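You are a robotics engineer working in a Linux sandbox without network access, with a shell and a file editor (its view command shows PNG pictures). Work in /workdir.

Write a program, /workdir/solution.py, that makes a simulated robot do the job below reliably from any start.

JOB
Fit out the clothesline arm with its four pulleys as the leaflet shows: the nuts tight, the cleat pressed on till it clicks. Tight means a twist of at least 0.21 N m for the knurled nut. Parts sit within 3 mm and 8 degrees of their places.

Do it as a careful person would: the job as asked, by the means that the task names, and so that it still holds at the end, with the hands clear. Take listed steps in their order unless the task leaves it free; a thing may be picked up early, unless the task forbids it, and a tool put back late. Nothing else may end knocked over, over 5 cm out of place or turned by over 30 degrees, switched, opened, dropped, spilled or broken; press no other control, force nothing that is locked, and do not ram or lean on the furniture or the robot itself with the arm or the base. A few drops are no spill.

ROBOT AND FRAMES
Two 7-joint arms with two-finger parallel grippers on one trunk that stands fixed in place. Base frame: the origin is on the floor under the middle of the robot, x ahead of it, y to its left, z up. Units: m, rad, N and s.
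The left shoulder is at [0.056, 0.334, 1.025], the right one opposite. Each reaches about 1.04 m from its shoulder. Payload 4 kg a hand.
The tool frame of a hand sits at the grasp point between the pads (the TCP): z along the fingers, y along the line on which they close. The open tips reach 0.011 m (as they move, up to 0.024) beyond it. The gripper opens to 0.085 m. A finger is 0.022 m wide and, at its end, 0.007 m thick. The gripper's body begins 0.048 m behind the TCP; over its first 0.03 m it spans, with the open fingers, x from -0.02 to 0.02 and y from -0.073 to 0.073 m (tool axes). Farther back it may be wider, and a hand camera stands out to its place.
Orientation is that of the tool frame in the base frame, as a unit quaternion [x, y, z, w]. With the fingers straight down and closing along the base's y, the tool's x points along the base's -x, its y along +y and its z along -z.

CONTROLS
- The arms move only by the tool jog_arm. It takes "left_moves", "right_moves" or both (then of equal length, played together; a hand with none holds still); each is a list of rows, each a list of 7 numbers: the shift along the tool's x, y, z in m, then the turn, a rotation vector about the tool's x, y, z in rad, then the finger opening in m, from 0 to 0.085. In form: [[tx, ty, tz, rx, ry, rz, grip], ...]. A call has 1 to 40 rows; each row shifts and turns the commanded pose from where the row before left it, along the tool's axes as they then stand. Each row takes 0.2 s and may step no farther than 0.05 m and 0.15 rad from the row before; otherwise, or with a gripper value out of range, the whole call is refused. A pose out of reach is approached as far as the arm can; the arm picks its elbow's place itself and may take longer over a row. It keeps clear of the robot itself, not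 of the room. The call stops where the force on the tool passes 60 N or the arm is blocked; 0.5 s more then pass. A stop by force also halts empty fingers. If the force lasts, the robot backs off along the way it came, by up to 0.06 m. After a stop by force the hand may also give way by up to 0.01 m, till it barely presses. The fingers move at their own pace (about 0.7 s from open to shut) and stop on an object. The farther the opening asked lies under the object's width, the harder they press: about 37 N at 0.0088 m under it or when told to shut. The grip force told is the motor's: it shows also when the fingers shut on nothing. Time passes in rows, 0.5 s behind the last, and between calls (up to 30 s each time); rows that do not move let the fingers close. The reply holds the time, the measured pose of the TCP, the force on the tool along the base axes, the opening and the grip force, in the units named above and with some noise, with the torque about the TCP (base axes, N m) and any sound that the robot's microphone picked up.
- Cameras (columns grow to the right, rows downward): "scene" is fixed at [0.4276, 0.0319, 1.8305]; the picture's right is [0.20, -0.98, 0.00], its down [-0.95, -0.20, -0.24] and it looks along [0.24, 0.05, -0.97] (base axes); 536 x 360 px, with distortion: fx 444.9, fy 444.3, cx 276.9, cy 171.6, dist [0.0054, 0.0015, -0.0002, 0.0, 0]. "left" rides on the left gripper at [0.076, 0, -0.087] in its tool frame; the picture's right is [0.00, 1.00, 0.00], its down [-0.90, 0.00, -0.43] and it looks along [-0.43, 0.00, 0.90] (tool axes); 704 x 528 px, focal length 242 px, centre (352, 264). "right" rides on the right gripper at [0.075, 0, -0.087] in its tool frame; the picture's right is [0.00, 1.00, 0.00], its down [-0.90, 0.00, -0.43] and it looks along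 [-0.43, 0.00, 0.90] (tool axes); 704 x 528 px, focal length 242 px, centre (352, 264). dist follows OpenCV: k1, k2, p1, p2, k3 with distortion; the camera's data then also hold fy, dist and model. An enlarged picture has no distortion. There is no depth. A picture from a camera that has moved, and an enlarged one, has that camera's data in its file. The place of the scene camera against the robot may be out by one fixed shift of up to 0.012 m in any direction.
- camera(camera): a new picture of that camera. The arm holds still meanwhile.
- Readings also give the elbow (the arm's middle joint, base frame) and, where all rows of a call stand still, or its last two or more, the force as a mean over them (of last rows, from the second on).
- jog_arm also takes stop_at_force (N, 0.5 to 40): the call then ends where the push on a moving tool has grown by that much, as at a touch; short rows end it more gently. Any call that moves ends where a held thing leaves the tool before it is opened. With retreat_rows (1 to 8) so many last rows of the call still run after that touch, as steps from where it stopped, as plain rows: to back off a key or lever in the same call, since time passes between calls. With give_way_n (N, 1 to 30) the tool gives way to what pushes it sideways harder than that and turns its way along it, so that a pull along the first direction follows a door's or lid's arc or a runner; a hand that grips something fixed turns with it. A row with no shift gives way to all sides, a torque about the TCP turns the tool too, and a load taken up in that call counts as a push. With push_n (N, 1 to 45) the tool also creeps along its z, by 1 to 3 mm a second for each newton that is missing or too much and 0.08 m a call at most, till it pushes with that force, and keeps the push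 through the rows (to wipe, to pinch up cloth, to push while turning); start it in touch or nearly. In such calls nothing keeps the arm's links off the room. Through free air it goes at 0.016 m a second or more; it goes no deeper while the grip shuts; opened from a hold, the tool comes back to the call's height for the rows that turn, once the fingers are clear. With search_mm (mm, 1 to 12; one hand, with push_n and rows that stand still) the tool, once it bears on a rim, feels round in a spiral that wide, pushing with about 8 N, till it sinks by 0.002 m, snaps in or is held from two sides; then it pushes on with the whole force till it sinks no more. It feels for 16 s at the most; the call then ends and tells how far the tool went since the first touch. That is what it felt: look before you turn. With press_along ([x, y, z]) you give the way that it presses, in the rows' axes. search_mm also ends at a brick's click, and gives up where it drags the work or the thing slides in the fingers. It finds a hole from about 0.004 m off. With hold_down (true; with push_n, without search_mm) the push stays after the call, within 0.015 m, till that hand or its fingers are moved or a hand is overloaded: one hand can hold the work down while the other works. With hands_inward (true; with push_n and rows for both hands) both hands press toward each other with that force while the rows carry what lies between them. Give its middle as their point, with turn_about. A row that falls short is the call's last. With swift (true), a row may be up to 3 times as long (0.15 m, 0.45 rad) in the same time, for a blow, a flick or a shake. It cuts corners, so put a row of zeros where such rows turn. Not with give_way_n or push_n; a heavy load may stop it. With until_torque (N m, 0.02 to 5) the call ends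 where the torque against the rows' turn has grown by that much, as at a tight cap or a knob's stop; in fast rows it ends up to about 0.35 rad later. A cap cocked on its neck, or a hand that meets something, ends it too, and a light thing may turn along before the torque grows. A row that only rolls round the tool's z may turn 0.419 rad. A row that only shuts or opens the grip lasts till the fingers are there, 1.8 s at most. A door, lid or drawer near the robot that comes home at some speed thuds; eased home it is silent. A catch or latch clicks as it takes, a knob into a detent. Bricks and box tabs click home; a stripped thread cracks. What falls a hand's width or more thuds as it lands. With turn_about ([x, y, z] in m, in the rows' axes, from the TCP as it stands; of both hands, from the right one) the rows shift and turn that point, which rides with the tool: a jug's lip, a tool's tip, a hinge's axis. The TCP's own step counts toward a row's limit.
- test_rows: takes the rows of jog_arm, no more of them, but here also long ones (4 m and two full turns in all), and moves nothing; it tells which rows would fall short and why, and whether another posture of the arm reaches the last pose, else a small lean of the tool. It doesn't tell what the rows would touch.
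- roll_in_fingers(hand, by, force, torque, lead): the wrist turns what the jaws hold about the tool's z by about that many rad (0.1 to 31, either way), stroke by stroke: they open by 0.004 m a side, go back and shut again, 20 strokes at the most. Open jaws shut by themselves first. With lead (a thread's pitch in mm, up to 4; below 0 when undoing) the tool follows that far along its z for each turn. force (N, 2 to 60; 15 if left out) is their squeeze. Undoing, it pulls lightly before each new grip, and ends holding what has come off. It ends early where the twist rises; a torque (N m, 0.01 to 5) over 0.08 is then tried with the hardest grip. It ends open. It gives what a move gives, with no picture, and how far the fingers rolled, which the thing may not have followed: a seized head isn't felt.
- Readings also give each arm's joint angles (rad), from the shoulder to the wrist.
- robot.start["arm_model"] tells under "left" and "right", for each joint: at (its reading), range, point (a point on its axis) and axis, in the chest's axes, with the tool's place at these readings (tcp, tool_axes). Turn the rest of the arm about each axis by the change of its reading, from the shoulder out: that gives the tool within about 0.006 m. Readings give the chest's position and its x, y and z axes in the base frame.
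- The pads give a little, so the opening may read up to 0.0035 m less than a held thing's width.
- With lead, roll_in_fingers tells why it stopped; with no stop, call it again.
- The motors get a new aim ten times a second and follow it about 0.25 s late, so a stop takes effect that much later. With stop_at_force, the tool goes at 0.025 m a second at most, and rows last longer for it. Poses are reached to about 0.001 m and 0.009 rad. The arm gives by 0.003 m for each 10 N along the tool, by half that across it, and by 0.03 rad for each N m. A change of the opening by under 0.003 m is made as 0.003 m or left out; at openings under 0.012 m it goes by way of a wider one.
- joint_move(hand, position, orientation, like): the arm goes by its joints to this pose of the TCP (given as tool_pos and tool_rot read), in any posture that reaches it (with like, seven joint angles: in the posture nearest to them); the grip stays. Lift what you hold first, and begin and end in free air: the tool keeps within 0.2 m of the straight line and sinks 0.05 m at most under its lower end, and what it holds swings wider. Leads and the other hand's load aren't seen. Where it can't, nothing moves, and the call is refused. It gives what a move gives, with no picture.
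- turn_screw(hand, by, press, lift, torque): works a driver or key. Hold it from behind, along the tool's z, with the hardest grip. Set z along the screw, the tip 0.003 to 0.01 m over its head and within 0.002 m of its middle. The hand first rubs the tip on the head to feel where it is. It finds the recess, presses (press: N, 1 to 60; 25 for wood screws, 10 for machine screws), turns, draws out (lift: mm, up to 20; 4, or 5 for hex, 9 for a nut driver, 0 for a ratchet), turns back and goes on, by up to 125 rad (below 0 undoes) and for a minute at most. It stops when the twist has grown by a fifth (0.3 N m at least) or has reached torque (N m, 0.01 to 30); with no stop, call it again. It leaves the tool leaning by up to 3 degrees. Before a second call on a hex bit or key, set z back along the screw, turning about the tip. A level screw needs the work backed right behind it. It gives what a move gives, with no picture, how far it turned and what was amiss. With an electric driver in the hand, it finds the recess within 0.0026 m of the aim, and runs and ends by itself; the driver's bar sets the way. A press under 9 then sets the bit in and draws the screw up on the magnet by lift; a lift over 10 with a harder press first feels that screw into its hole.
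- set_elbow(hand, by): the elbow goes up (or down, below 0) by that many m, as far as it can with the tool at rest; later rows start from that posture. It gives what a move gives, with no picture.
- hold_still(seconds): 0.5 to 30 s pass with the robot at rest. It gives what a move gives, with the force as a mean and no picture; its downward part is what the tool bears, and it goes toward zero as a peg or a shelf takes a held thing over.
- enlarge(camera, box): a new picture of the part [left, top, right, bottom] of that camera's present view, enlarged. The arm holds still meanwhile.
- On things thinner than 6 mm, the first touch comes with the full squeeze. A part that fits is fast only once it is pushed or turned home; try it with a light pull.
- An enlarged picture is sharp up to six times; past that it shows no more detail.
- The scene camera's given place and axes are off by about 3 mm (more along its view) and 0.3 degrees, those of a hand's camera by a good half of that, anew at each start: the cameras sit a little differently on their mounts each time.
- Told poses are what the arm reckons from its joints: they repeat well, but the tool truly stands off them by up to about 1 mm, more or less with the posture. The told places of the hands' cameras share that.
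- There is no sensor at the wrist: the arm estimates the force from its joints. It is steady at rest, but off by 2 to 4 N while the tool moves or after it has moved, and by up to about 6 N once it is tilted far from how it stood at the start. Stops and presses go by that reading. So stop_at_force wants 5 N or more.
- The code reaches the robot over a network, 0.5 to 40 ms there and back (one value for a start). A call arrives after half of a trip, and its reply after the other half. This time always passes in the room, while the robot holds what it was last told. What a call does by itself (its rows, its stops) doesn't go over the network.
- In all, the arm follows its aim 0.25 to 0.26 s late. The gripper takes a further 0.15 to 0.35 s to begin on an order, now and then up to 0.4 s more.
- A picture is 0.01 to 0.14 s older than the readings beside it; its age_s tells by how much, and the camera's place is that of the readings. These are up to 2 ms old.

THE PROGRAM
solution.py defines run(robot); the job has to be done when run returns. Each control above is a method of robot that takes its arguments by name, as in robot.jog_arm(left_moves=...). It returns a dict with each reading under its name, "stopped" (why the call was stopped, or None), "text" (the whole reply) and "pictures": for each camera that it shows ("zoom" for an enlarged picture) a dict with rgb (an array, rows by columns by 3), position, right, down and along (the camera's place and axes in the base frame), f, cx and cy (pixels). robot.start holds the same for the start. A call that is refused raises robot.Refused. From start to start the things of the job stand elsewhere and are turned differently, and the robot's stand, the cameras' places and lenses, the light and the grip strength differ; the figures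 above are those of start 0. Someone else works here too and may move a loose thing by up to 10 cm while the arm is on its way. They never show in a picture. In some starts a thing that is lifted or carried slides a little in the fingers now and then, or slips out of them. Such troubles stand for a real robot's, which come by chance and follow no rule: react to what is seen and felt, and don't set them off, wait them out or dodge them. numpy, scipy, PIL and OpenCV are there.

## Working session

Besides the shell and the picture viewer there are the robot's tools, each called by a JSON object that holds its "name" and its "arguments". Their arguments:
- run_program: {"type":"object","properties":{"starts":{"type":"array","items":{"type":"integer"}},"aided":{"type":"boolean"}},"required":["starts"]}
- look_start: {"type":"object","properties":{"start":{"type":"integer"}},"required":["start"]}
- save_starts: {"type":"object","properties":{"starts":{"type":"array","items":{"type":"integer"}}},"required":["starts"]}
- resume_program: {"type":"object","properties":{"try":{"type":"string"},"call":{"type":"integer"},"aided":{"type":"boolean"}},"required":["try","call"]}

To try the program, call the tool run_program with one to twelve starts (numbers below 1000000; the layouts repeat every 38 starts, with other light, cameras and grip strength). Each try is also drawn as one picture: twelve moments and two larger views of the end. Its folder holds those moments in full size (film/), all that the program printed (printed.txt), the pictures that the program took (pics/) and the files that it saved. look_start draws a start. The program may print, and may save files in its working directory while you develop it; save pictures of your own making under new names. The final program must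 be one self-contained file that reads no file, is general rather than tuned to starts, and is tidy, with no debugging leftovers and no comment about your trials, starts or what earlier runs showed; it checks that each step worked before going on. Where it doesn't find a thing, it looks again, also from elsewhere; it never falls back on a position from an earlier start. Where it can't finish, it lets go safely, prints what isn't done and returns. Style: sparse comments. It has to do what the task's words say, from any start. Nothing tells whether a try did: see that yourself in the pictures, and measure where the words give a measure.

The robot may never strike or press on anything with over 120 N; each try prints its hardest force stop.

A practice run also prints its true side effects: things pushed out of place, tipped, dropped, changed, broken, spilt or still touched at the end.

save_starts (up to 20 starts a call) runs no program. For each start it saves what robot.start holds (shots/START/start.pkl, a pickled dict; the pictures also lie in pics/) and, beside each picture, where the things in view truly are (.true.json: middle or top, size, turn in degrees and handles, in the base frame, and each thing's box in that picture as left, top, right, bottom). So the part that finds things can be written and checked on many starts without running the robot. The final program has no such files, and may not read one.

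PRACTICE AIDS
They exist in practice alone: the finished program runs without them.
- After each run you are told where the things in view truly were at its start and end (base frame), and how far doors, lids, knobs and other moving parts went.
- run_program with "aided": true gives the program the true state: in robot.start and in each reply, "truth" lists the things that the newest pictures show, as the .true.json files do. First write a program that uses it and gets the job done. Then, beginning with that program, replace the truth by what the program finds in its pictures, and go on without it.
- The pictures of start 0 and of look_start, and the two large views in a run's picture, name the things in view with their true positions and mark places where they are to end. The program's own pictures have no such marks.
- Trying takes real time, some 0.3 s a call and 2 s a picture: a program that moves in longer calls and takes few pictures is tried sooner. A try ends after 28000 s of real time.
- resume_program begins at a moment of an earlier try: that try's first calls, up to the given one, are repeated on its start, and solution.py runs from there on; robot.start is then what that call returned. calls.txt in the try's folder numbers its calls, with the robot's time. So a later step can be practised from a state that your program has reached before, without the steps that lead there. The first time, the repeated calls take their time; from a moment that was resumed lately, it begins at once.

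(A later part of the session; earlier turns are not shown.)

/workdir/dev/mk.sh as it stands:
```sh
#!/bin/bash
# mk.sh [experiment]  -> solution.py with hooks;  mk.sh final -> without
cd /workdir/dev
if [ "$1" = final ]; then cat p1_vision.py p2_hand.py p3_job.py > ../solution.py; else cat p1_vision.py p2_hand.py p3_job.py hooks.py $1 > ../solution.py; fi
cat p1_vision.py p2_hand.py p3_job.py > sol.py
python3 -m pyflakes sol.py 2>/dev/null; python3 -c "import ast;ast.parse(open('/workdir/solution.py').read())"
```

```bash
cd /workdir/dev && cat p1_vision.py
```

```text
"""Fits out the clothesline arm: bushes, pulleys, guards, knurled nuts, then the cleat.

The clothesline arm is called the rail here, to tell it from the robot's arms. A thing's
pose is that of the middle of its top face; the jaws close along its y axis.
"""
import re
from dataclasses import dataclass, replace

import cv2
import numpy as np
from scipy.optimize import least_squares
from scipy.spatial.transform import Rotation

MM = 1e-3
UP = np.array([0.0, 0.0, 1.0])
TABLE = 0.740
TRAY_FLOOR = 0.744


def wrap(angle, period=2 * np.pi):
    return (angle + period / 2) % period - period / 2


def turn(vector):
    return Rotation.from_rotvec(vector).as_matrix()


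def norm(vector):
    return float(np.linalg.norm(vector))


def flat(vector):
    return np.array([vector[0], vector[1], 0.0])


def at_height(point, z):
    return np.array([point[0], point[1], z])


# ---------------------------------------------------------------- shapes

def ring(radius, z=0.0, count=48):
    """Edge samples as rows of point and tangent, with the face to their left; sizes in mm."""
    a = np.arange(count) * 2 * np.pi / count
    points = np.c_[radius * np.cos(a), radius * np.sin(a), np.full(count, z)]
    return np.c_[points * MM, -np.sin(a), np.cos(a), np.zeros(count)]


def hole(radius):
    return ring(radius) * (1, 1, 1, -1, -1, 1)


def line(start, end, z=0.0, spacing=1.5):
    start, end = np.array([*start, z], float), np.array([*end, z], float)
    count = max(4, int(norm(end - start) / spacing))
    share = (np.arange(count) + 1.0) / (count + 1)
    tangent = (end - start) / norm(end - start)
    return np.c_[(start + np.outer(share, end - start)) * MM, np.tile(tangent, (count, 1))]


def outline(quarter, z=0.0, spacing=1.5):
    """A polygon that is symmetric about both axes, from its corners in the first quadrant."""
    half = list(quarter) + [(-x, y) for x, y in reversed(quarter)]
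    corners = half + [(-x, -y) for x, y in half]
    return np.vstack([line(a, b, z, spacing) for a, b in zip(corners, corners[1:] + corners[:1])])


@dataclass(frozen=True, eq=False)
class Kind:
    name: str
    edges: np.ndarray
    height: float
    half: tuple            # half of the footprint along x and y
    period: float = 0.0    # turn after which it looks the same; 0 for round things
    colour: str = ""
    face: float = 0.0      # a radius on which the top face shows its colour
    width: float = 0.0     # between the jaws
    margin: float = 0.0    # of the open jaws, on each side
    tips: float = 0.0      # lowest point of the fingers above the foot
    seat: float = 0.0      # top face above the table once it is mounted


BUSH = Kind("bush", np.vstack([hole(4.35), ring(6.2), ring(11, -17)]), 19 * MM,
            (11 * MM, 11 * MM), 0, "brass", 5.3 * MM, 14 * MM, 8 * MM, 4 * MM, 37 * MM)
PULLEY = Kind("pulley", np.vstack([hole(8.35), ring(26, count=96)]), 15 * MM,
              (27 * MM, 27 * MM), 0, "green", 17 * MM, 54 * MM, 5 * MM, 1.5 * MM, 35 * MM)
GUARD = Kind("guard", np.vstack([hole(4.6), outline([(12, 32.5)])]), 29 * MM,
             (12 * MM, 32.5 * MM), np.pi, "grey", 8 * MM, 65 * MM, 4 * MM, 13 * MM, 39.5 * MM)
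NUT = Kind("nut", np.vstack([hole(4.35), ring(13.1)]), 16 * MM,
           (14 * MM, 14 * MM), 0, "grey", 9 * MM, 28 * MM, 6 * MM, 4 * MM, 55.5 * MM)
CLEAT = Kind("cleat", outline([(36, 4), (10, 8)]), 23.5 * MM,
             (36 * MM, 8 * MM), np.pi, "red", 4 * MM, 19 * MM, 6 * MM, 9 * MM, 41.5 * MM)
PARTS = (BUSH, PULLEY, GUARD, NUT, CLEAT)

STUD = Kind("stud", np.vstack([ring(3), ring(4, -1)]), 47 * MM, (4 * MM, 4 * MM),
            width=8 * MM, margin=10 * MM, tips=21 * MM)
PEG = Kind("peg", np.vstack([outline([(3, 5)], 0, 0.5), outline([(4, 6)], -2, 0.5)]), 28 * MM,
           (4 * MM, 6 * MM), np.pi)
TRAY = Kind("tray", outline([(120, 110)], 0, 4), 12 * MM, (120 * MM, 110 * MM), np.pi)

# The rail's origin is the foot of the stud next to the wall plate; x points to its free end.
PLACES = np.array([0, 80, 160, 240, 295]) * MM
TUBE = Kind("tube", outline([(182, 28.5)], 0, 2), 18 * MM, (182 * MM, 29 * MM), np.pi)
TUBE_MIDDLE = 130 * MM


@dataclass(eq=False)
class Thing:
    kind: Kind
    pos: np.ndarray
    rot: np.ndarray
    score: float = 0.0

    @property
    def yaw(self):
        return float(np.arctan2(self.rot[1, 0], self.rot[0, 0]))

    @property
    def foot(self):
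        return self.pos - self.kind.height * self.rot[:, 2]

    def point(self, x=0.0, y=0.0, z=0.0):
        return self.pos + self.rot @ (x, y, z)

    def distance(self, points):
        """From the block or cylinder that the thing fills down to the table; below 0 within."""
        local = (points - self.pos) @ self.rot
        if self.kind.period:
            out = np.abs(local[..., :2]) - self.kind.half
            side = np.linalg.norm(np.maximum(out, 0), axis=-1) + np.minimum(out.max(axis=-1), 0)
        else:
            side = np.linalg.norm(local[..., :2], axis=-1) - self.kind.half[0]
        return np.maximum(side, local[..., 2])


def upright(kind, pos, yaw=0.0, score=0.0):
    return Thing(kind, np.array(pos, float), turn(yaw * UP), score)


def block(top, half, yaw):
    return upright(Kind("block", None, top[2] - TABLE, half, np.pi), top, yaw)


# ---------------------------------------------------------------- vision

class View:
    """A picture with the pose of the camera; the columns of rot are right, down and along."""

    def __init__(self, picture, pos, rot):
        self.rgb = picture["rgb"]
        self.image = cv2.GaussianBlur(np.sqrt(self.rgb.astype(np.float32) / 255 + 0.01), (0, 0), 0.9)
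        self.pos, self.rot = pos, rot
        self.f, self.centre = picture["f"], np.array([picture["cx"], picture["cy"]])
        self.size = np.array(self.rgb.shape[1::-1])

    def project(self, points):
        local = (points - self.pos) @ self.rot
        return self.centre + self.f * local[..., :2] / np.maximum(local[..., 2:], 1e-3)

    def inside(self, pixels, border=3):
        return np.all((pixels > border) & (pixels < self.size - 1 - border), axis=-1)

    def sample(self, pixels):
        pixels = np.clip(pixels, -5, 5000).astype(np.float32)
        return cv2.remap(self.image, pixels[..., 0], pixels[..., 1], cv2.INTER_LINEAR,
                         borderMode=cv2.BORDER_REPLICATE)

    def colour(self, points):
        return np.median(self.sample(self.project(points)[None])[0] ** 2, axis=0)

    def slopes(self, corner, shape, cell, z):
        """Edges on the level z as complex numbers of twice their direction, cell by cell."""
        x, y = (corner[i] + cell * np.arange(shape[i]) for i in (0, 1))
        pixels = self.project(np.stack(np.broadcast_arrays(x[:, None], y[None], z), -1))
        plan = self.sample(pixels)
        slope = (cv2.Sobel(plan, cv2.CV_32F, 0, 1) + 1j * cv2.Sobel(plan, cv2.CV_32F, 1, 0)) / 8
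        seen = self.inside(pixels)
        return (slope ** 2).sum(2) * seen, seen


def match(view, kind, centre, span, cell, yaws=(0.0,), count=1):
    """The best upright poses within span of centre, by how well the picture's edges agree."""
    pad = int(np.linalg.norm(kind.edges[:, :2], axis=1).max() / cell) + 2
    cells = (np.broadcast_to(span, 2) / cell).astype(int)
    shape = [cv2.getOptimalDFTSize(int(n)) for n in 2 * (cells + pad) + 1]
    corner = centre[:2] - (cells + pad) * cell
    levels = np.unique(kind.edges[:, 2])
    spectra = []
    for z in levels:
        field = view.slopes(corner, shape, cell, centre[2] + z)[0]
        strength = np.sqrt(np.abs(field))
        field = field / (strength * (strength + 0.02) + 1e-9)
        spectra.append(np.fft.fft2(field.astype(np.complex64)))
    best = np.full(2 * cells + 1, -1.0)
    best_yaw = np.zeros(best.shape)
    for yaw in yaws:
        total = 0
        for z, spectrum in zip(levels, spectra):
            edges = kind.edges[kind.edges[:, 2] == z]
            points = (edges[:, 0] + 1j * edges[:, 1]) * np.exp(1j * yaw) / cell
            pattern = np.zeros(shape, np.complex64)
            np.add.at(pattern, (np.rint(points.real).astype(int), np.rint(points.imag).astype(int)),
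                      -((edges[:, 3] + 1j * edges[:, 4]) * np.exp(1j * yaw)) ** 2)
            total = total + spectrum * np.conj(np.fft.fft2(pattern))
        score = np.fft.ifft2(total).real[pad:, pad:][:best.shape[0], :best.shape[1]] / len(kind.edges)
        best_yaw[score > best] = yaw
        best = np.maximum(best, score)
    found, apart = [], max(2, int(min(kind.half) / cell))
    for _ in range(count):
        i, j = np.unravel_index(best.argmax(), best.shape)
        pos = [*(corner + cell * (np.array([i, j]) + pad)), centre[2]]
        found.append(upright(kind, pos, best_yaw[i, j], float(best[i, j])))
        best[max(0, i - apart):i + apart + 1, max(0, j - apart):j + apart + 1] = -1
    return found


def right_colour(view, thing):
    kind = thing.kind
    face = view.colour(thing.pos + ring(kind.face / MM)[:, :3] @ thing.rot.T)
    bore = view.colour(thing.pos + ring(2.5)[:, :3] @ thing.rot.T)
    red, green, blue = face
    return {"brass": red > 1.5 * blue and green > 1.25 * blue and red > 0.9 * green,
            "green": green > 1.25 * red and green > 1.1 * blue,
            "red": red > 1.2 * green and red > 1.2 * blue and green < 1.4 * blue,
            "grey": face.max() < 1.4 * face.min() and bore.sum() < 0.85 * face.sum()}[kind.colour]


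def trace(view, points, tangents, reach):
    """For each model point the first edge met on leaving the face: pixel, normal and strength."""
    pixels = view.project(points)
    along = view.project(points + 0.1 * MM * tangents) - pixels
    along /= np.linalg.norm(along, axis=1, keepdims=True)
    across = np.c_[-along[:, 1], along[:, 0]]
    width = max(2, int(reach * view.f / norm(points.mean(0) - view.pos)))
    steps = np.arange(-width - 2, width + 3)
    scan = pixels[:, None] + steps[None, :, None] * across[:, None]
    profile = sum(view.sample(scan + k * along[:, None]) for k in (-2, 0, 2)) / 3
    slope = np.linalg.norm(profile[:, 2:] - profile[:, :-2], axis=2)
    middle = slope[:, 1:-1]
    peaks = middle * ((middle >= slope[:, :-2]) & (middle >= slope[:, 2:]))
    belief = peaks ** 3 / (peaks ** 3 + 0.018 ** 3) * np.exp(-0.3 * (steps[2:-2] / width) ** 2)
    index = np.argmax(belief / (1 - 0.9 * belief) * np.cumprod(1 - 0.9 * belief, axis=1), axis=1)
    rows = np.arange(len(points))
    a, b, c = (slope[rows, index + k] for k in range(3))
    offset = steps[index + 2] + np.clip(0.5 * (a - c) / np.minimum(a - 2 * b + c, -1e-6), -1, 1)
    return pixels + offset[:, None] * across, across, peaks[rows, index]


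def in_sight(view, thing, hand):
    """Which edge samples neither the thing itself nor the fingers hide."""
    points = thing.pos + thing.kind.edges[:, :3] @ thing.rot.T
    rays = points[:, None] + np.linspace(0.004, 0.5, 60)[None, :, None] * (view.pos - points)[:, None]
    seen = view.inside(view.project(points), 6)
    if thing.kind in (BUSH, STUD, PEG):
        local = (rays - thing.pos) @ thing.rot
        core = {BUSH: 7.3, STUD: 3.0, PEG: 3.0}[thing.kind] * MM
        seen &= ~np.any((np.hypot(local[..., 0], local[..., 1]) < core) & (local[..., 2] < -0.3 * MM), axis=1)
    if hand is not None:
        seen &= ~np.any(hand.covers(rays), axis=1)
    return seen


def refine(view, thing, shift, tilt=(0, 0), hand=None, size=0.007, reaches=(1.0, 0.6, 0.35)):
    """Fits the thing's edges to the picture.

    shift (mm) and tilt (rad) tell how far the pose may be off along and about the thing's
    axes, size how far its apparent size may be. The result's score is the share of its edges
    that the picture bears out.
    """
    loose = np.array([*np.multiply(shift, MM), *tilt, 0.03 if thing.kind.period else 0, size])
    free = loose > 0

    def posed(values, points):
        change = np.zeros(7)
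        change[free] = values * loose[free]
        pose = Thing(thing.kind, thing.pos + thing.rot @ change[:3], thing.rot @ turn(change[3:6]))
        return pose, pose.pos + (1 + change[6]) * points @ pose.rot.T

    values, fit = np.zeros(free.sum()), thing
    to_mm = norm(thing.pos - view.pos) / view.f / MM
    for reach in reaches:
        edges = thing.kind.edges[in_sight(view, fit, hand)]
        if len(edges) < 0.3 * len(thing.kind.edges):
            return replace(fit, score=0.0)
        pixels, across, strength = trace(view, posed(values, edges[:, :3])[1], edges[:, 3:] @ fit.rot.T, reach * MM)
        weight = np.minimum(strength / 0.04, 1.0) * 40 / np.sqrt(len(edges))

        def gaps(values):
            return to_mm * np.sum((view.project(posed(values, edges[:, :3])[1]) - pixels) * across, axis=1)

        for _ in range(3):
            trust = weight / np.sqrt(1 + (gaps(values) / (0.3 * reach)) ** 2)
            values = least_squares(lambda v: np.r_[trust * gaps(v), v], values, method="lm").x
        fit = posed(values, edges[:, :3])[0]
    close = np.abs(gaps(values)) < max(0.2, 0.8 * to_mm)
    fit.score = float(np.mean(close & (strength > 0.018)))
    return fit


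def locate(view, thing, span, hand=None, swing=0.2):
    """The upright thing's exact pose, if it lies within span of where it is thought to be."""
    kind = thing.kind
    yaws = thing.yaw + (np.arange(-swing, swing + 0.01, 0.05) if kind.period else np.zeros(1))
    small = max(kind.half) < 10 * MM
    rough = match(view, kind, thing.pos, span, (0.25 if small else 0.5) * MM, yaws)[0]
    if small:
        return refine(view, rough, (1, 1, 0), hand=hand, size=0.03, reaches=(0.5, 0.35))
    return refine(view, rough, (2, 2, 0.5), hand=hand)


def all_yaws(kind, step):
    return np.arange(0, kind.period, step) if kind.period else (0.0,)


def scan_parts(view, centre, span):
    """The upright parts in a picture from high up."""
    found = []
    for kind in PARTS:
        top = at_height(centre, TRAY_FLOOR + kind.height)
        found += [thing for thing in match(view, kind, top, span, MM, all_yaws(kind, np.radians(4)), count=12)
                  if thing.score > 0.5 and right_colour(view, thing)]
    parts = []
    for thing in sorted(found, key=lambda thing: -thing.score):
        if all(other.distance(thing.foot) > 0.5 * min(thing.kind.half) for other in parts):
            parts.append(thing)
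    return parts


def scan_rail(view, centre, span, before=None):
    """The likeliest poses of the rail, each turned as it was before or else as its studs show."""
    posts = np.array([(x + dx * MM, dy * MM, z * MM) for x in PLACES[:4] for z in range(4, 31, 2)
                      for dx, dy in ((0, 0), (3, 0), (-3, 0), (0, 3), (0, -3))]).reshape(-1, 5, 3)

    def merit(rail):
        if before is not None:
            return np.cos(rail.yaw - before.yaw)
        return view.sample(view.project(rail.pos + posts @ rail.rot.T)).std(axis=1).mean()

    top = at_height(centre, TABLE + TUBE.height)
    tubes = match(view, TUBE, top, span, 2 * MM, all_yaws(TUBE, np.radians(1)), count=2)
    return [max((upright(TUBE, tube.point(-side * TUBE_MIDDLE), tube.yaw + (side < 0) * np.pi, tube.score)
                 for side in (1, -1)), key=merit) for tube in tubes if tube.score > 0.35]
```

```bash
cd /workdir/dev && ./mk.sh && nproc && free -g | head -2
```

```text
2
               total        used        free      shared  buff/cache   available
Mem:               3           0           3           0           0           3
```

{"name": "run_program", "arguments": {"starts": [0,3,7,15]}}

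```text
start 0: the program ran to its end; ended at 566 s after 352 calls; force stops 0; side effects: none; picture: runs/012_start0/film.png
truly, at the start (base frame, m): clothesline arm middle [0.703, 0.079, 0.77], turned -93.0 degrees; pulley bush middle [0.613, 0.486, 0.753], turned -86.0 degrees; line pulley middle [0.771, 0.467, 0.751], turned -86.0 degrees; line guard middle [0.731, -0.159, 0.758], turned -85.0 degrees; pulley bush middle [0.617, 0.432, 0.753], turned -86.0 degrees; line pulley middle [0.778, 0.367, 0.751], turned -86.0 degrees; line guard middle [0.735, -0.213, 0.758], turned -85.0 degrees; pulley bush middle [0.621, 0.378, 0.753], turned -86.0 degrees; line pulley middle [0.685, 0.46, 0.751], turned -86.0 degrees; line guard middle [0.739, -0.267, 0.758], turned -85.0 degrees; pulley bush middle [0.625, 0.324, 0.753], turned -86.0 degrees; line pulley middle [0.692, 0.361, 0.751], turned -86.0 degrees; line guard middle [0.744, -0.32, 0.758], turned -85.0 degrees; knurled nut middle [0.648, -0.166, 0.752], turned -85.0 degrees; knurled nut middle [0.652, -0.219, 0.752], turned -85.0 degrees; knurled nut middle [0.657, -0.273, 0.752], turned -85.0 degrees
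truly, at the end (base frame, m): clothesline arm middle [0.672, 0.078, 0.77], turned -90.0 degrees; pulley bush middle [0.671, 0.046, 0.767], turned 173.0 degrees; line pulley middle [0.676, 0.046, 0.79], turned -127.0 degrees; line guard middle [0.731, -0.159, 0.758], turned -85.0 degrees; pulley bush middle [0.672, 0.126, 0.768], turned -114.0 degrees; line pulley middle [0.672, 0.046, 0.776], turned -114.0 degrees; line guard middle [0.735, -0.213, 0.758], turned -85.0 degrees; pulley bush middle [0.672, 0.206, 0.768], turned -103.0 degrees; line pulley middle [0.673, 0.206, 0.768], turned -110.0 degrees; line guard middle [0.739, -0.267, 0.758], turned -85.0 degrees; pulley bush middle [0.672, -0.034, 0.767], turned -26.0 degrees; line pulley middle [0.673, 0.126, 0.768], turned -106.0 degrees; line guard middle [0.744, -0.32, 0.758], turned -85.0 degrees; knurled nut middle [0.648, -0.166, 0.752], turned -85.0 degrees; knurled nut middle [0.652, -0.219, 0.752], turned -85.0 degrees; knurled nut middle [0.657, -0.273, 0.752], turned -85.0 degrees
the pulley did not stay on its post; trying again
the pulley did not stay on its post; trying again
no pulley can be brought to its place; trying again
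no loose pulley is in sight; trying again
the clothesline arm was not found; trying again
Stopped: no loose pulley is in sight. Not fitted: pulley 3, pulley 4, guard 1, guard 2, guard 3, guard 4, nut 1, nut 2, nut 3, nut 4, cleat 5.

start 3: the program ran to its end; ended at 715 s after 413 calls; force stops 0; side effects: none; picture: runs/012_start3/film.png
truly, at the start (base frame, m): clothesline arm middle [0.755, 0.056, 0.77], turned -90.0 degrees; pulley bush middle [0.617, 0.456, 0.753], turned -86.0 degrees; line pulley middle [0.775, 0.435, 0.751], turned -86.0 degrees; line guard middle [0.779, -0.207, 0.758], turned -95.0 degrees; pulley bush middle [0.621, 0.402, 0.753], turned -86.0 degrees; line pulley middle [0.782, 0.335, 0.751], turned -86.0 degrees; line guard middle [0.774, -0.261, 0.758], turned -95.0 degrees; pulley bush middle [0.625, 0.348, 0.753], turned -86.0 degrees; line pulley middle [0.689, 0.43, 0.751], turned -86.0 degrees; line guard middle [0.769, -0.315, 0.758], turned -95.0 degrees; pulley bush middle [0.628, 0.294, 0.753], turned -86.0 degrees; line pulley middle [0.696, 0.33, 0.751], turned -86.0 degrees; line guard middle [0.765, -0.369, 0.758], turned -95.0 degrees; knurled nut middle [0.696, -0.2, 0.752], turned -95.0 degrees; knurled nut middle [0.691, -0.254, 0.752], turned -95.0 degrees; knurled nut middle [0.687, -0.308, 0.752], turned -95.0 degrees
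truly, at the end (base frame, m): clothesline arm middle [0.655, 0.062, 0.77], turned -77.0 degrees; pulley bush middle [0.681, -0.046, 0.767], turned 141.0 degrees; line pulley middle [0.681, -0.047, 0.773], turned -127.0 degrees; line guard middle [0.779, -0.207, 0.758], turned -95.0 degrees; pulley bush middle [0.643, 0.11, 0.768], turned -115.0 degrees; line pulley middle [0.663, 0.031, 0.768], turned -113.0 degrees; line guard middle [0.774, -0.261, 0.758], turned -95.0 degrees; pulley bush middle [0.625, 0.187, 0.768], turned -97.0 degrees; line pulley middle [0.644, 0.11, 0.767], turned -123.0 degrees; line guard middle [0.769, -0.315, 0.758], turned -95.0 degrees; pulley bush middle [0.663, 0.031, 0.767], turned -108.0 degrees; line pulley middle [0.625, 0.187, 0.768], turned -98.0 degrees; line guard middle [0.765, -0.369, 0.758], turned -95.0 degrees; knurled nut middle [0.696, -0.2, 0.752], turned -95.0 degrees; knurled nut middle [0.691, -0.254, 0.752], turned -95.0 degrees; knurled nut middle [0.687, -0.308, 0.752], turned -95.0 degrees
the bush was not gripped; trying again
the pulley did not stay on its post; trying again
no loose pulley is in sight; trying again
no loose pulley is in sight; trying again
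no loose pulley is in sight; trying again
no loose pulley is in sight; trying again
Stopped: no loose pulley is in sight. Not fitted: pulley 4, guard 1, guard 2, guard 3, guard 4, nut 1, nut 2, nut 3, nut 4, cleat 5.

start 7: the program ran to its end; ended at 827 s after 385 calls; force stops 0; side effects: none; picture: runs/012_start7/film.png
truly, at the start (base frame, m): clothesline arm middle [0.601, 0.088, 0.77], turned -80.0 degrees; pulley bush middle [0.48, 0.497, 0.753], turned -86.0 degrees; line pulley middle [0.638, 0.477, 0.751], turned -86.0 degrees; line guard middle [0.6, -0.159, 0.758], turned -90.0 degrees; pulley bush middle [0.484, 0.443, 0.753], turned -86.0 degrees; line pulley middle [0.645, 0.378, 0.751], turned -86.0 degrees; line guard middle [0.6, -0.213, 0.758], turned -90.0 degrees; pulley bush middle [0.488, 0.389, 0.753], turned -86.0 degrees; line pulley middle [0.552, 0.471, 0.751], turned -86.0 degrees; line guard middle [0.6, -0.267, 0.758], turned -90.0 degrees; pulley bush middle [0.492, 0.336, 0.753], turned -86.0 degrees; line pulley middle [0.559, 0.371, 0.751], turned -86.0 degrees; line guard middle [0.6, -0.321, 0.758], turned -90.0 degrees; knurled nut middle [0.517, -0.159, 0.752], turned -90.0 degrees; knurled nut middle [0.517, -0.213, 0.752], turned -90.0 degrees; knurled nut middle [0.517, -0.267, 0.752], turned -90.0 degrees
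truly, at the end (base frame, m): clothesline arm middle [0.599, 0.089, 0.77], turned -80.0 degrees; pulley bush middle [0.605, 0.057, 0.767], turned 146.0 degrees; line pulley middle [0.591, 0.137, 0.767], turned -124.0 degrees; line guard middle [0.576, 0.215, 0.765], turned -80.0 degrees; pulley bush middle [0.577, 0.216, 0.767], turned -114.0 degrees; line pulley middle [0.605, 0.057, 0.767], turned -117.0 degrees; line guard middle [0.591, 0.136, 0.765], turned -80.0 degrees; pulley bush middle [0.59, 0.137, 0.767], turned -129.0 degrees; line pulley middle [0.62, -0.021, 0.767], turned -136.0 degrees; line guard middle [0.605, 0.058, 0.765], turned -79.0 degrees; pulley bush middle [0.619, -0.021, 0.767], turned -59.0 degrees; line pulley middle [0.577, 0.215, 0.769], turned -103.0 degrees; line guard middle [0.619, -0.021, 0.765], turned -80.0 degrees; knurled nut middle [0.576, 0.215, 0.788], turned -161.0 degrees; knurled nut middle [0.591, 0.137, 0.788], turned 165.0 degrees; knurled nut middle [0.605, 0.058, 0.788], turned 165.0 degrees
the bush was not gripped; trying again

start 15: the program ran to its end; ended at 666 s after 365 calls; force stops 0; side effects: pa pulley2 is still touched; picture: runs/012_start15/film.png
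truly, at the start (base frame, m): clothesline arm middle [0.745, -0.056, 0.77], turned -89.0 degrees; pulley bush middle [0.588, 0.377, 0.753], turned -100.0 degrees; line pulley middle [0.736, 0.319, 0.751], turned -100.0 degrees; line guard middle [0.758, -0.294, 0.758], turned -83.0 degrees; pulley bush middle [0.578, 0.324, 0.753], turned -100.0 degrees; line pulley middle [0.718, 0.22, 0.751], turned -100.0 degrees; line guard middle [0.764, -0.347, 0.758], turned -83.0 degrees; pulley bush middle [0.568, 0.271, 0.753], turned -100.0 degrees; line pulley middle [0.651, 0.334, 0.751], turned -100.0 degrees; line guard middle [0.77, -0.401, 0.758], turned -83.0 degrees; pulley bush middle [0.559, 0.218, 0.753], turned -100.0 degrees; line pulley middle [0.633, 0.236, 0.751], turned -100.0 degrees; line guard middle [0.777, -0.454, 0.758], turned -83.0 degrees; knurled nut middle [0.676, -0.303, 0.752], turned -83.0 degrees; knurled nut middle [0.682, -0.357, 0.752], turned -83.0 degrees; knurled nut middle [0.688, -0.41, 0.752], turned -83.0 degrees
truly, at the end (base frame, m): clothesline arm middle [0.673, -0.069, 0.77], turned -76.0 degrees; pulley bush middle [0.57, 0.121, 1.016], turned 165.0 degrees; line pulley middle [0.681, -0.1, 0.768], turned -137.0 degrees; line guard middle [0.758, -0.294, 0.758], turned -83.0 degrees; pulley bush middle [0.644, 0.055, 0.768], turned -125.0 degrees; line pulley middle [0.663, -0.022, 0.768], turned -121.0 degrees; line guard middle [0.764, -0.347, 0.758], turned -83.0 degrees; pulley bush middle [0.663, -0.022, 0.768], turned -124.0 degrees; line pulley middle [0.571, 0.12, 1.025], turned -104.0 degrees; line guard middle [0.77, -0.401, 0.758], turned -83.0 degrees; pulley bush middle [0.681, -0.1, 0.767], turned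 -169.0 degrees; line pulley middle [0.644, 0.055, 0.769], turned -116.0 degrees; line guard middle [0.777, -0.454, 0.758], turned -83.0 degrees; knurled nut middle [0.676, -0.303, 0.752], turned -83.0 degrees; knurled nut middle [0.682, -0.357, 0.752], turned -83.0 degrees; knurled nut middle [0.688, -0.41, 0.752], turned -83.0 degrees
the left hand did not get there: out of reach; trying again
no loose pulley is in sight; trying again
no loose pulley is in sight; trying again
no loose pulley is in sight; trying again
no loose pulley is in sight; trying again
Stopped: no loose pulley is in sight. Not fitted: pulley 4, guard 1, guard 2, guard 3, guard 4, nut 1, nut 2, nut 3, nut 4, cleat 5.
```

```bash
cd /workdir/runs && grep -E "^(FIT|TAKE |MOUNT|PRINT|TROUBLE|CAL|INSPECT|PUSH_HOME|PUT_DOWN|  held|cpu)" 012_start7/notes.txt | cut -c1-200
```

```text
CAL right True [-0.93  1.2   1.74] [-0.62 -2.51  4.78]
CAL left True [-0.86  1.01  2.37] [-1.97 -3.09 -2.24]
FIT [44] bush 0
TAKE [44] left bush [485. 444. 763.] yaw 0.0 tilt 0.0 s0.79 lean 0.00 cross False take 0.25 put -0.23 cost 1.8
  held bush [0.85 0.23 9.66] [ 0.25 -0.   -0.  ] s1.00 w13.7
MOUNT [50] left bush [484.62 442.83 763.  ] yaw 0.0 tilt 0.0 s0.79 lean 0.00 cross False take 0.25 put -0.23 cost 1.8 0
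  held bush [0.84 0.23 9.69] [ 0.25 -0.   -0.  ] s0.99 w13.7
  held bush [0.82 0.23 9.7 ] [ 0.25 -0.   -0.  ] s0.98 w13.7
PRINT bush 0 gap -0.30139740588364106 entry 29.000000000000025 [-0.3   0.26 -0.3 ]
INSPECT [59]  bush 0
PRINT above 0.0001964342029249222 clicks 0
FIT [60] bush 1
TAKE [60] left bush [489. 390. 763.] yaw 0.0 tilt 0.0 s0.76 lean 0.00 cross False take 0.13 put -0.36 cost 1.8
TROUBLE take the bush was not gripped
PRINT the bush was not gripped; trying again
TAKE [75] left bush [499. 455. 763.] yaw 0.0 tilt 0.0 s0.79 lean 0.00 cross False take 0.27 put -0.36 cost 1.8
  held bush [0.07 0.17 9.95] [ 0.26  0.   -0.  ] s0.96 w13.1
MOUNT [81] left bush [498.91 454.46 763.  ] yaw 0.0 tilt 0.0 s0.79 lean 0.00 cross False take 0.27 put -0.36 cost 1.8 1
  held bush [0.05 0.17 9.96] [ 0.26  0.   -0.  ] s0.99 w13.1
  held bush [0.04 0.17 9.97] [ 0.26  0.   -0.  ] s0.98 w13.1
PRINT bush 1 gap -0.4715901646030751 entry 29.000000000000025 [ 0.97 -0.06 -0.47]
INSPECT [90]  bush 1
PRINT above -0.0007134186922522767 clicks 0
FIT [91] bush 2
TAKE [91] left bush [481. 497. 763.] yaw 0.0 tilt 0.0 s0.76 lean 0.10 cross False take 1.76 put -0.47 cost 3.1
  held bush [-0.47  0.21 10.46] [ 1.76 -0.   -0.1 ] s0.98 w13.7
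MOUNT [97] left bush [480.69 496.7  763.  ] yaw 0.0 tilt 0.0 s0.76 lean 0.10 cross False take 1.76 put -0.47 cost 3.1 2
  held bush [-0.49  0.22 10.45] [ 1.76 -0.   -0.1 ] s0.96 w13.7
  held bush [-0.5   0.22 10.48] [ 1.76 -0.   -0.1 ] s0.98 w13.7
PRINT bush 2 gap -0.17968914615085207 entry 29.000000000000025 [ 0.33 -0.04 -0.18]
INSPECT [106]  bush 2
PRINT above -0.0006737178990081638 clicks 0
FIT [107] bush 3
TAKE [107] left bush [492. 336. 763.] yaw 0.0 tilt 0.0 s0.75 lean 0.00 cross False take -1.04 put -0.56 cost 3.3
  held bush [0.14 0.25 9.3 ] [-1.04 -0.   -0.01] s1.00 w13.7
MOUNT [113] left bush [492.1 335.1 763. ] yaw 0.0 tilt 0.0 s0.75 lean 0.00 cross False take -1.04 put -0.56 cost 3.3 3
  held bush [0.13 0.25 9.33] [-1.04 -0.   -0.01] s1.00 w13.7
  held bush [0.12 0.25 9.33] [-1.04 -0.   -0.01] s0.98 w13.7
PRINT bush 3 gap -0.43152087127262817 entry 29.000000000000025 [ 0.11  0.08 -0.43]
INSPECT [122]  bush 3
PRINT above 0.00028398329936807354 clicks 0
FIT [123] pulley 0
TAKE [123] left pulley [559. 372. 759.] yaw 0.0 tilt 0.0 s0.80 lean 0.00 cross False take 0.08 put -0.23 cost 1.2
  held pulley [0.4  0.17 7.03] [0.08 0.   0.  ] s0.90 w54.0
MOUNT [129] left pulley [559.67 371.23 759.  ] yaw 0.0 tilt 0.0 s0.80 lean 0.00 cross False take 0.08 put -0.23 cost 1.2 0
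  held pulley [0.39 0.17 7.07] [0.08 0.   0.  ] s0.92 w54.0
  held pulley [0.38 0.17 7.08] [0.08 0.   0.  ] s0.95 w54.0
PRINT pulley 0 gap 12.321581945044402 entry 27.000000000000025 [ 0.5  -0.35 12.32]
INSPECT [139]  pulley 0
PRINT above 0.000344563770950046 clicks 0
FIT [140] pulley 1
TAKE [140] left pulley [638. 477. 759.] yaw 0.0 tilt 0.0 s0.79 lean 0.00 cross False take 0.24 put -0.36 cost 1.2
  held pulley [-0.27  0.15  7.98] [0.24 0.   0.  ] s0.97 w53.2
MOUNT [146] left pulley [638.66 476.85 759.  ] yaw 0.0 tilt 0.0 s0.79 lean 0.00 cross False take 0.24 put -0.36 cost 1.2 1
  held pulley [-0.29  0.15  8.01] [0.24 0.   0.  ] s0.90 w53.2
  held pulley [-0.32  0.15  8.04] [0.24 0.   0.  ] s0.94 w53.2
PRINT pulley 1 gap 11.162588986566634 entry 27.000000000000025 [ 0.34  0.03 11.16]
INSPECT [157]  pulley 1
PRINT above -0.00017159025275137463 clicks 0
FIT [158] pulley 2
TAKE [158] left pulley [645. 378. 759.] yaw 0.0 tilt 0.0 s0.78 lean 0.00 cross False take 0.07 put -0.47 cost 1.2
  held pulley [-0.66  0.14  6.99] [ 0.07  0.   -0.  ] s0.90 w54.0
MOUNT [164] left pulley [645.51 376.86 759.  ] yaw 0.0 tilt 0.0 s0.78 lean 0.00 cross False take 0.07 put -0.47 cost 1.2 2
  held pulley [-0.68  0.15  7.01] [ 0.07  0.   -0.  ] s0.94 w54.0
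  held pulley [-0.7   0.15  7.02] [ 0.07  0.   -0.  ] s0.96 w54.0
PRINT pulley 2 gap -0.5237101794851595 entry 27.000000000000025 [ 0.85 -0.71 -0.52]
INSPECT [173]  pulley 2
PRINT above -0.0005410113018377016 clicks 0
FIT [174] pulley 3
TAKE [174] left pulley [552. 471. 759.] yaw 0.0 tilt 0.0 s0.77 lean 0.00 cross False take 0.27 put -0.56 cost 1.2
  held pulley [0.49 0.21 6.27] [ 0.26 -0.   -0.  ] s0.89 w52.8
MOUNT [180] left pulley [552.61 470.88 759.  ] yaw 0.0 tilt 0.0 s0.77 lean 0.00 cross False take 0.27 put -0.56 cost 1.2 3
  held pulley [0.47 0.22 6.28] [ 0.26 -0.   -0.  ] s0.94 w52.8
  held pulley [0.45 0.22 6.28] [ 0.26 -0.   -0.  ] s0.94 w52.8
PRINT pulley 3 gap 8.323513567565888 entry 27.000000000000025 [-0.32 -0.38  8.32]
INSPECT [191]  pulley 3
PRINT above -0.0017468767015883513 clicks 0
FIT [192] guard 0
TAKE [192] left guard [ 600. -158.  773.] yaw 88.0 tilt 0.0 s0.83 lean 0.25 cross False take -1.61 put -1.39 cost 1.9
  held guard [-2.26  0.15  5.36] [-3.14 -0.02 -0.28] s0.88 w65.2
  held guard [-2.26  0.15  5.36] [-3.14 -0.02 -0.28] s0.88 w65.2
MOUNT [199] left guard [ 600.22 -159.6   773.  ] yaw 90.0 tilt 0.0 s0.83 lean 0.25 cross False take -1.61 put -1.39 cost 1.9 0
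  held guard [-2.48  0.25  5.3 ] [-3.14 -0.01 -0.24] s0.81 w65.2
  held guard [-2.47  0.24  5.28] [ 3.14 -0.01 -0.24] s0.73 w65.2
PRINT guard 0 gap -1.3170165289021485 entry 10.000000000000062 [-0.62 -0.16 -1.32]
INSPECT [208]  guard 0
PRINT above -0.0003970908025282549 clicks 0
FIT [209] guard 1
TAKE [209] right guard [ 600. -212.  773.] yaw 88.0 tilt 0.0 s0.84 lean 0.05 cross False take 1.54 put 1.75 cost 1.6
  held guard [ 0.08 -0.12  1.58] [ 0.    0.   -0.05] s1.00 w65.2
MOUNT [216] right guard [ 599.83 -212.48  773.  ] yaw 89.8 tilt 0.0 s0.84 lean 0.05 cross False take 1.54 put 1.75 cost 1.6 1
  held guard [ 0.06 -0.14  1.58] [ 0.01  0.   -0.05] s0.97 w65.2
  held guard [ 0.08 -0.16  1.63] [ 0.01  0.   -0.05] s0.84 w65.2
PRINT guard 1 gap 0.680574037099646 entry 10.000000000000062 [ 0.25 -0.13  0.68]
INSPECT [225]  guard 1
PRINT above 0.0004122758334041965 clicks 0
FIT [226] guard 2
TAKE [226] right guard [ 599. -266.  773.] yaw 88.0 tilt 0.0 s0.83 lean 0.00 cross False take 1.54 put 1.75 cost 0.7
  held guard [ 0.67 -0.12  1.95] [ 0.  0. -0.] s1.00 w65.2
MOUNT [232] right guard [ 599.61 -266.85  773.  ] yaw 89.8 tilt 0.0 s0.83 lean 0.00 cross False take 1.54 put 1.75 cost 0.7 2
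  held guard [ 0.67 -0.14  1.93] [ 0.01  0.   -0.  ] s0.96 w65.2
  held guard [ 0.66 -0.16  1.92] [ 0.01  0.   -0.  ] s0.97 w65.2
PRINT guard 2 gap 0.47887899529053257 entry 10.000000000000062 [0.22 0.13 0.48]
INSPECT [241]  guard 2
PRINT above -5.839284346309537e-05 clicks 0
FIT [242] guard 3
TAKE [242] right guard [ 599. -320.  773.] yaw 88.0 tilt 0.0 s0.84 lean 0.00 cross False take 1.54 put 1.75 cost 0.8
  held guard [-0.49 -0.14  1.93] [0. 0. 0.] s1.00 w65.2
MOUNT [248] right guard [ 600.21 -320.78  773.  ] yaw 89.8 tilt 0.0 s0.84 lean 0.00 cross False take 1.54 put 1.75 cost 0.8 3
  held guard [-0.51 -0.17  1.89] [0.01 0.   0.  ] s0.96 w65.2
  held guard [-0.53 -0.15  1.86] [0.01 0.   0.  ] s0.95 w65.2
PRINT guard 3 gap 0.6472248179695272 entry 10.000000000000062 [ 0.06 -0.18  0.65]
INSPECT [257]  guard 3
PRINT above 0.0009367414183143463 clicks 0
FIT [258] nut 0
TAKE [258] left nut [ 518. -158.  760.] yaw 0.0 tilt 0.0 s0.67 lean 0.00 cross False take -1.51 put -0.22 cost 0.1
  held nut [-0.16  0.25 12.76] [-1.52  0.    0.  ] s1.00 w27.9
MOUNT [265] left nut [ 516.6  -159.79  760.  ] yaw 0.0 tilt 0.0 s0.67 lean 0.00 cross False take -1.51 put -0.22 cost 0.1 0
  held nut [-0.18  0.25 12.79] [-1.52  0.    0.  ] s0.99 w27.9
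  held nut [-0.2   0.25 12.81] [-1.52  0.    0.  ] s1.00 w27.9
PRINT nut 0 gap 6.5859929288433205 entry 7.500000000000062 [-0.43  0.49  6.59]
INSPECT [281]  nut 0
PRINT above -0.0001511329302846809 tight True
FIT [282] nut 1
TAKE [282] right nut [ 518. -212.  760.] yaw 0.0 tilt 0.0 s0.65 lean 0.00 cross False take 0.26 put 0.76 cost 0.0
  held nut [-0.46 -0.11 12.02] [ 0.26 -0.    0.  ] s0.96 w26.8
PUT_DOWN [289]  nut [489.  77. 756.] yaw -79.9 tilt 0.0 s0.00 0.7593377139152717
  held nut [-0.46 -0.1  12.02] [ 0.26 -0.    0.  ] s1.00 w26.8
TAKE [294] left nut [489.  77. 756.] yaw -79.9 tilt 0.0 s0.00 lean 0.00 cross False take -0.54 put -0.36 cost 0.0
  held nut [ 0.63  0.21 11.17] [0.85 0.   0.  ] s0.99 w27.9
MOUNT [301] left nut [490.23  76.28 756.  ] yaw -79.9 tilt 0.0 s0.00 lean 0.00 cross False take -0.54 put -0.36 cost 0.0 1
  held nut [ 0.6   0.21 11.2 ] [0.85 0.   0.  ] s0.97 w27.9
  held nut [ 0.57  0.21 11.24] [0.85 0.   0.  ] s0.98 w27.9
PRINT nut 1 gap 6.4596536447364405 entry 7.500000000000062 [-0.    0.42  6.46]
INSPECT [317]  nut 1
PRINT above 0.0005764922007194251 tight True
FIT [318] nut 2
TAKE [318] right nut [ 517. -267.  760.] yaw 0.0 tilt 0.0 s0.64 lean 0.00 cross False take -0.03 put 0.62 cost 0.0
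  held nut [-0.29 -0.13 12.31] [-0.03  0.    0.  ] s0.96 w27.9
MOUNT [325] right nut [ 517.18 -266.81  760.  ] yaw 0.0 tilt 0.0 s0.64 lean 0.00 cross False take -0.03 put 0.62 cost 0.0 2
  held nut [-0.29 -0.13 12.32] [-0.03  0.    0.  ] s1.00 w27.9
  held nut [-0.3  -0.13 12.32] [-0.03  0.    0.  ] s0.98 w27.9
PRINT nut 2 gap 7.082225135563558 entry 7.500000000000062 [-0.19 -0.04  7.08]
INSPECT [341]  nut 2
PRINT above 9.910104045895984e-05 tight True
FIT [342] nut 3
TAKE [342] right nut [ 516. -320.  760.] yaw 0.0 tilt 0.0 s0.68 lean 0.00 cross False take 1.43 put 0.51 cost 0.4
  held nut [ 0.53 -0.12 11.74] [1.42 0.   0.  ] s1.00 w27.6
MOUNT [348] right nut [ 517.37 -320.96  760.  ] yaw 0.0 tilt 0.0 s0.68 lean 0.00 cross False take 1.43 put 0.51 cost 0.4 3
  held nut [ 0.53 -0.12 11.76] [1.42 0.   0.  ] s0.98 w27.6
  held nut [ 0.52 -0.12 11.75] [1.42 0.   0.  ] s0.92 w27.6
PRINT nut 3 gap 7.049832888464502 entry 7.500000000000062 [-0.18  0.18  7.05]
INSPECT [364]  nut 3
PRINT above 0.0011967238614886133 tight True
FIT [365] cleat 4
TAKE [365] right cleat [ 457.  -238.   767.5] yaw 88.0 tilt 0.0 s0.70 lean 0.00 cross False take 1.54 put 0.18 cost 3.9
  held cleat [-0.61 -0.22 10.52] [-0.  0.  0.] s0.84 w18.8
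MOUNT [371] right cleat [ 457.28 -238.92  767.5 ] yaw 90.7 tilt 0.0 s0.70 lean 0.00 cross False take 1.54 put 0.18 cost 3.9 4
  held cleat [-0.77 -0.15 10.26] [-0.01  0.    0.  ] s0.82 w18.8
  held cleat [-0.83 -0.16 10.25] [-0.01  0.    0.  ] s0.80 w18.8
PRINT cleat 4 gap 1.050772206169892 entry 10.000000000000009 [0.49 0.3  1.05]
INSPECT [382]  cleat 4
PRINT above 0.000436418830507157 clicks 1
cpu 28.183195583000003
```

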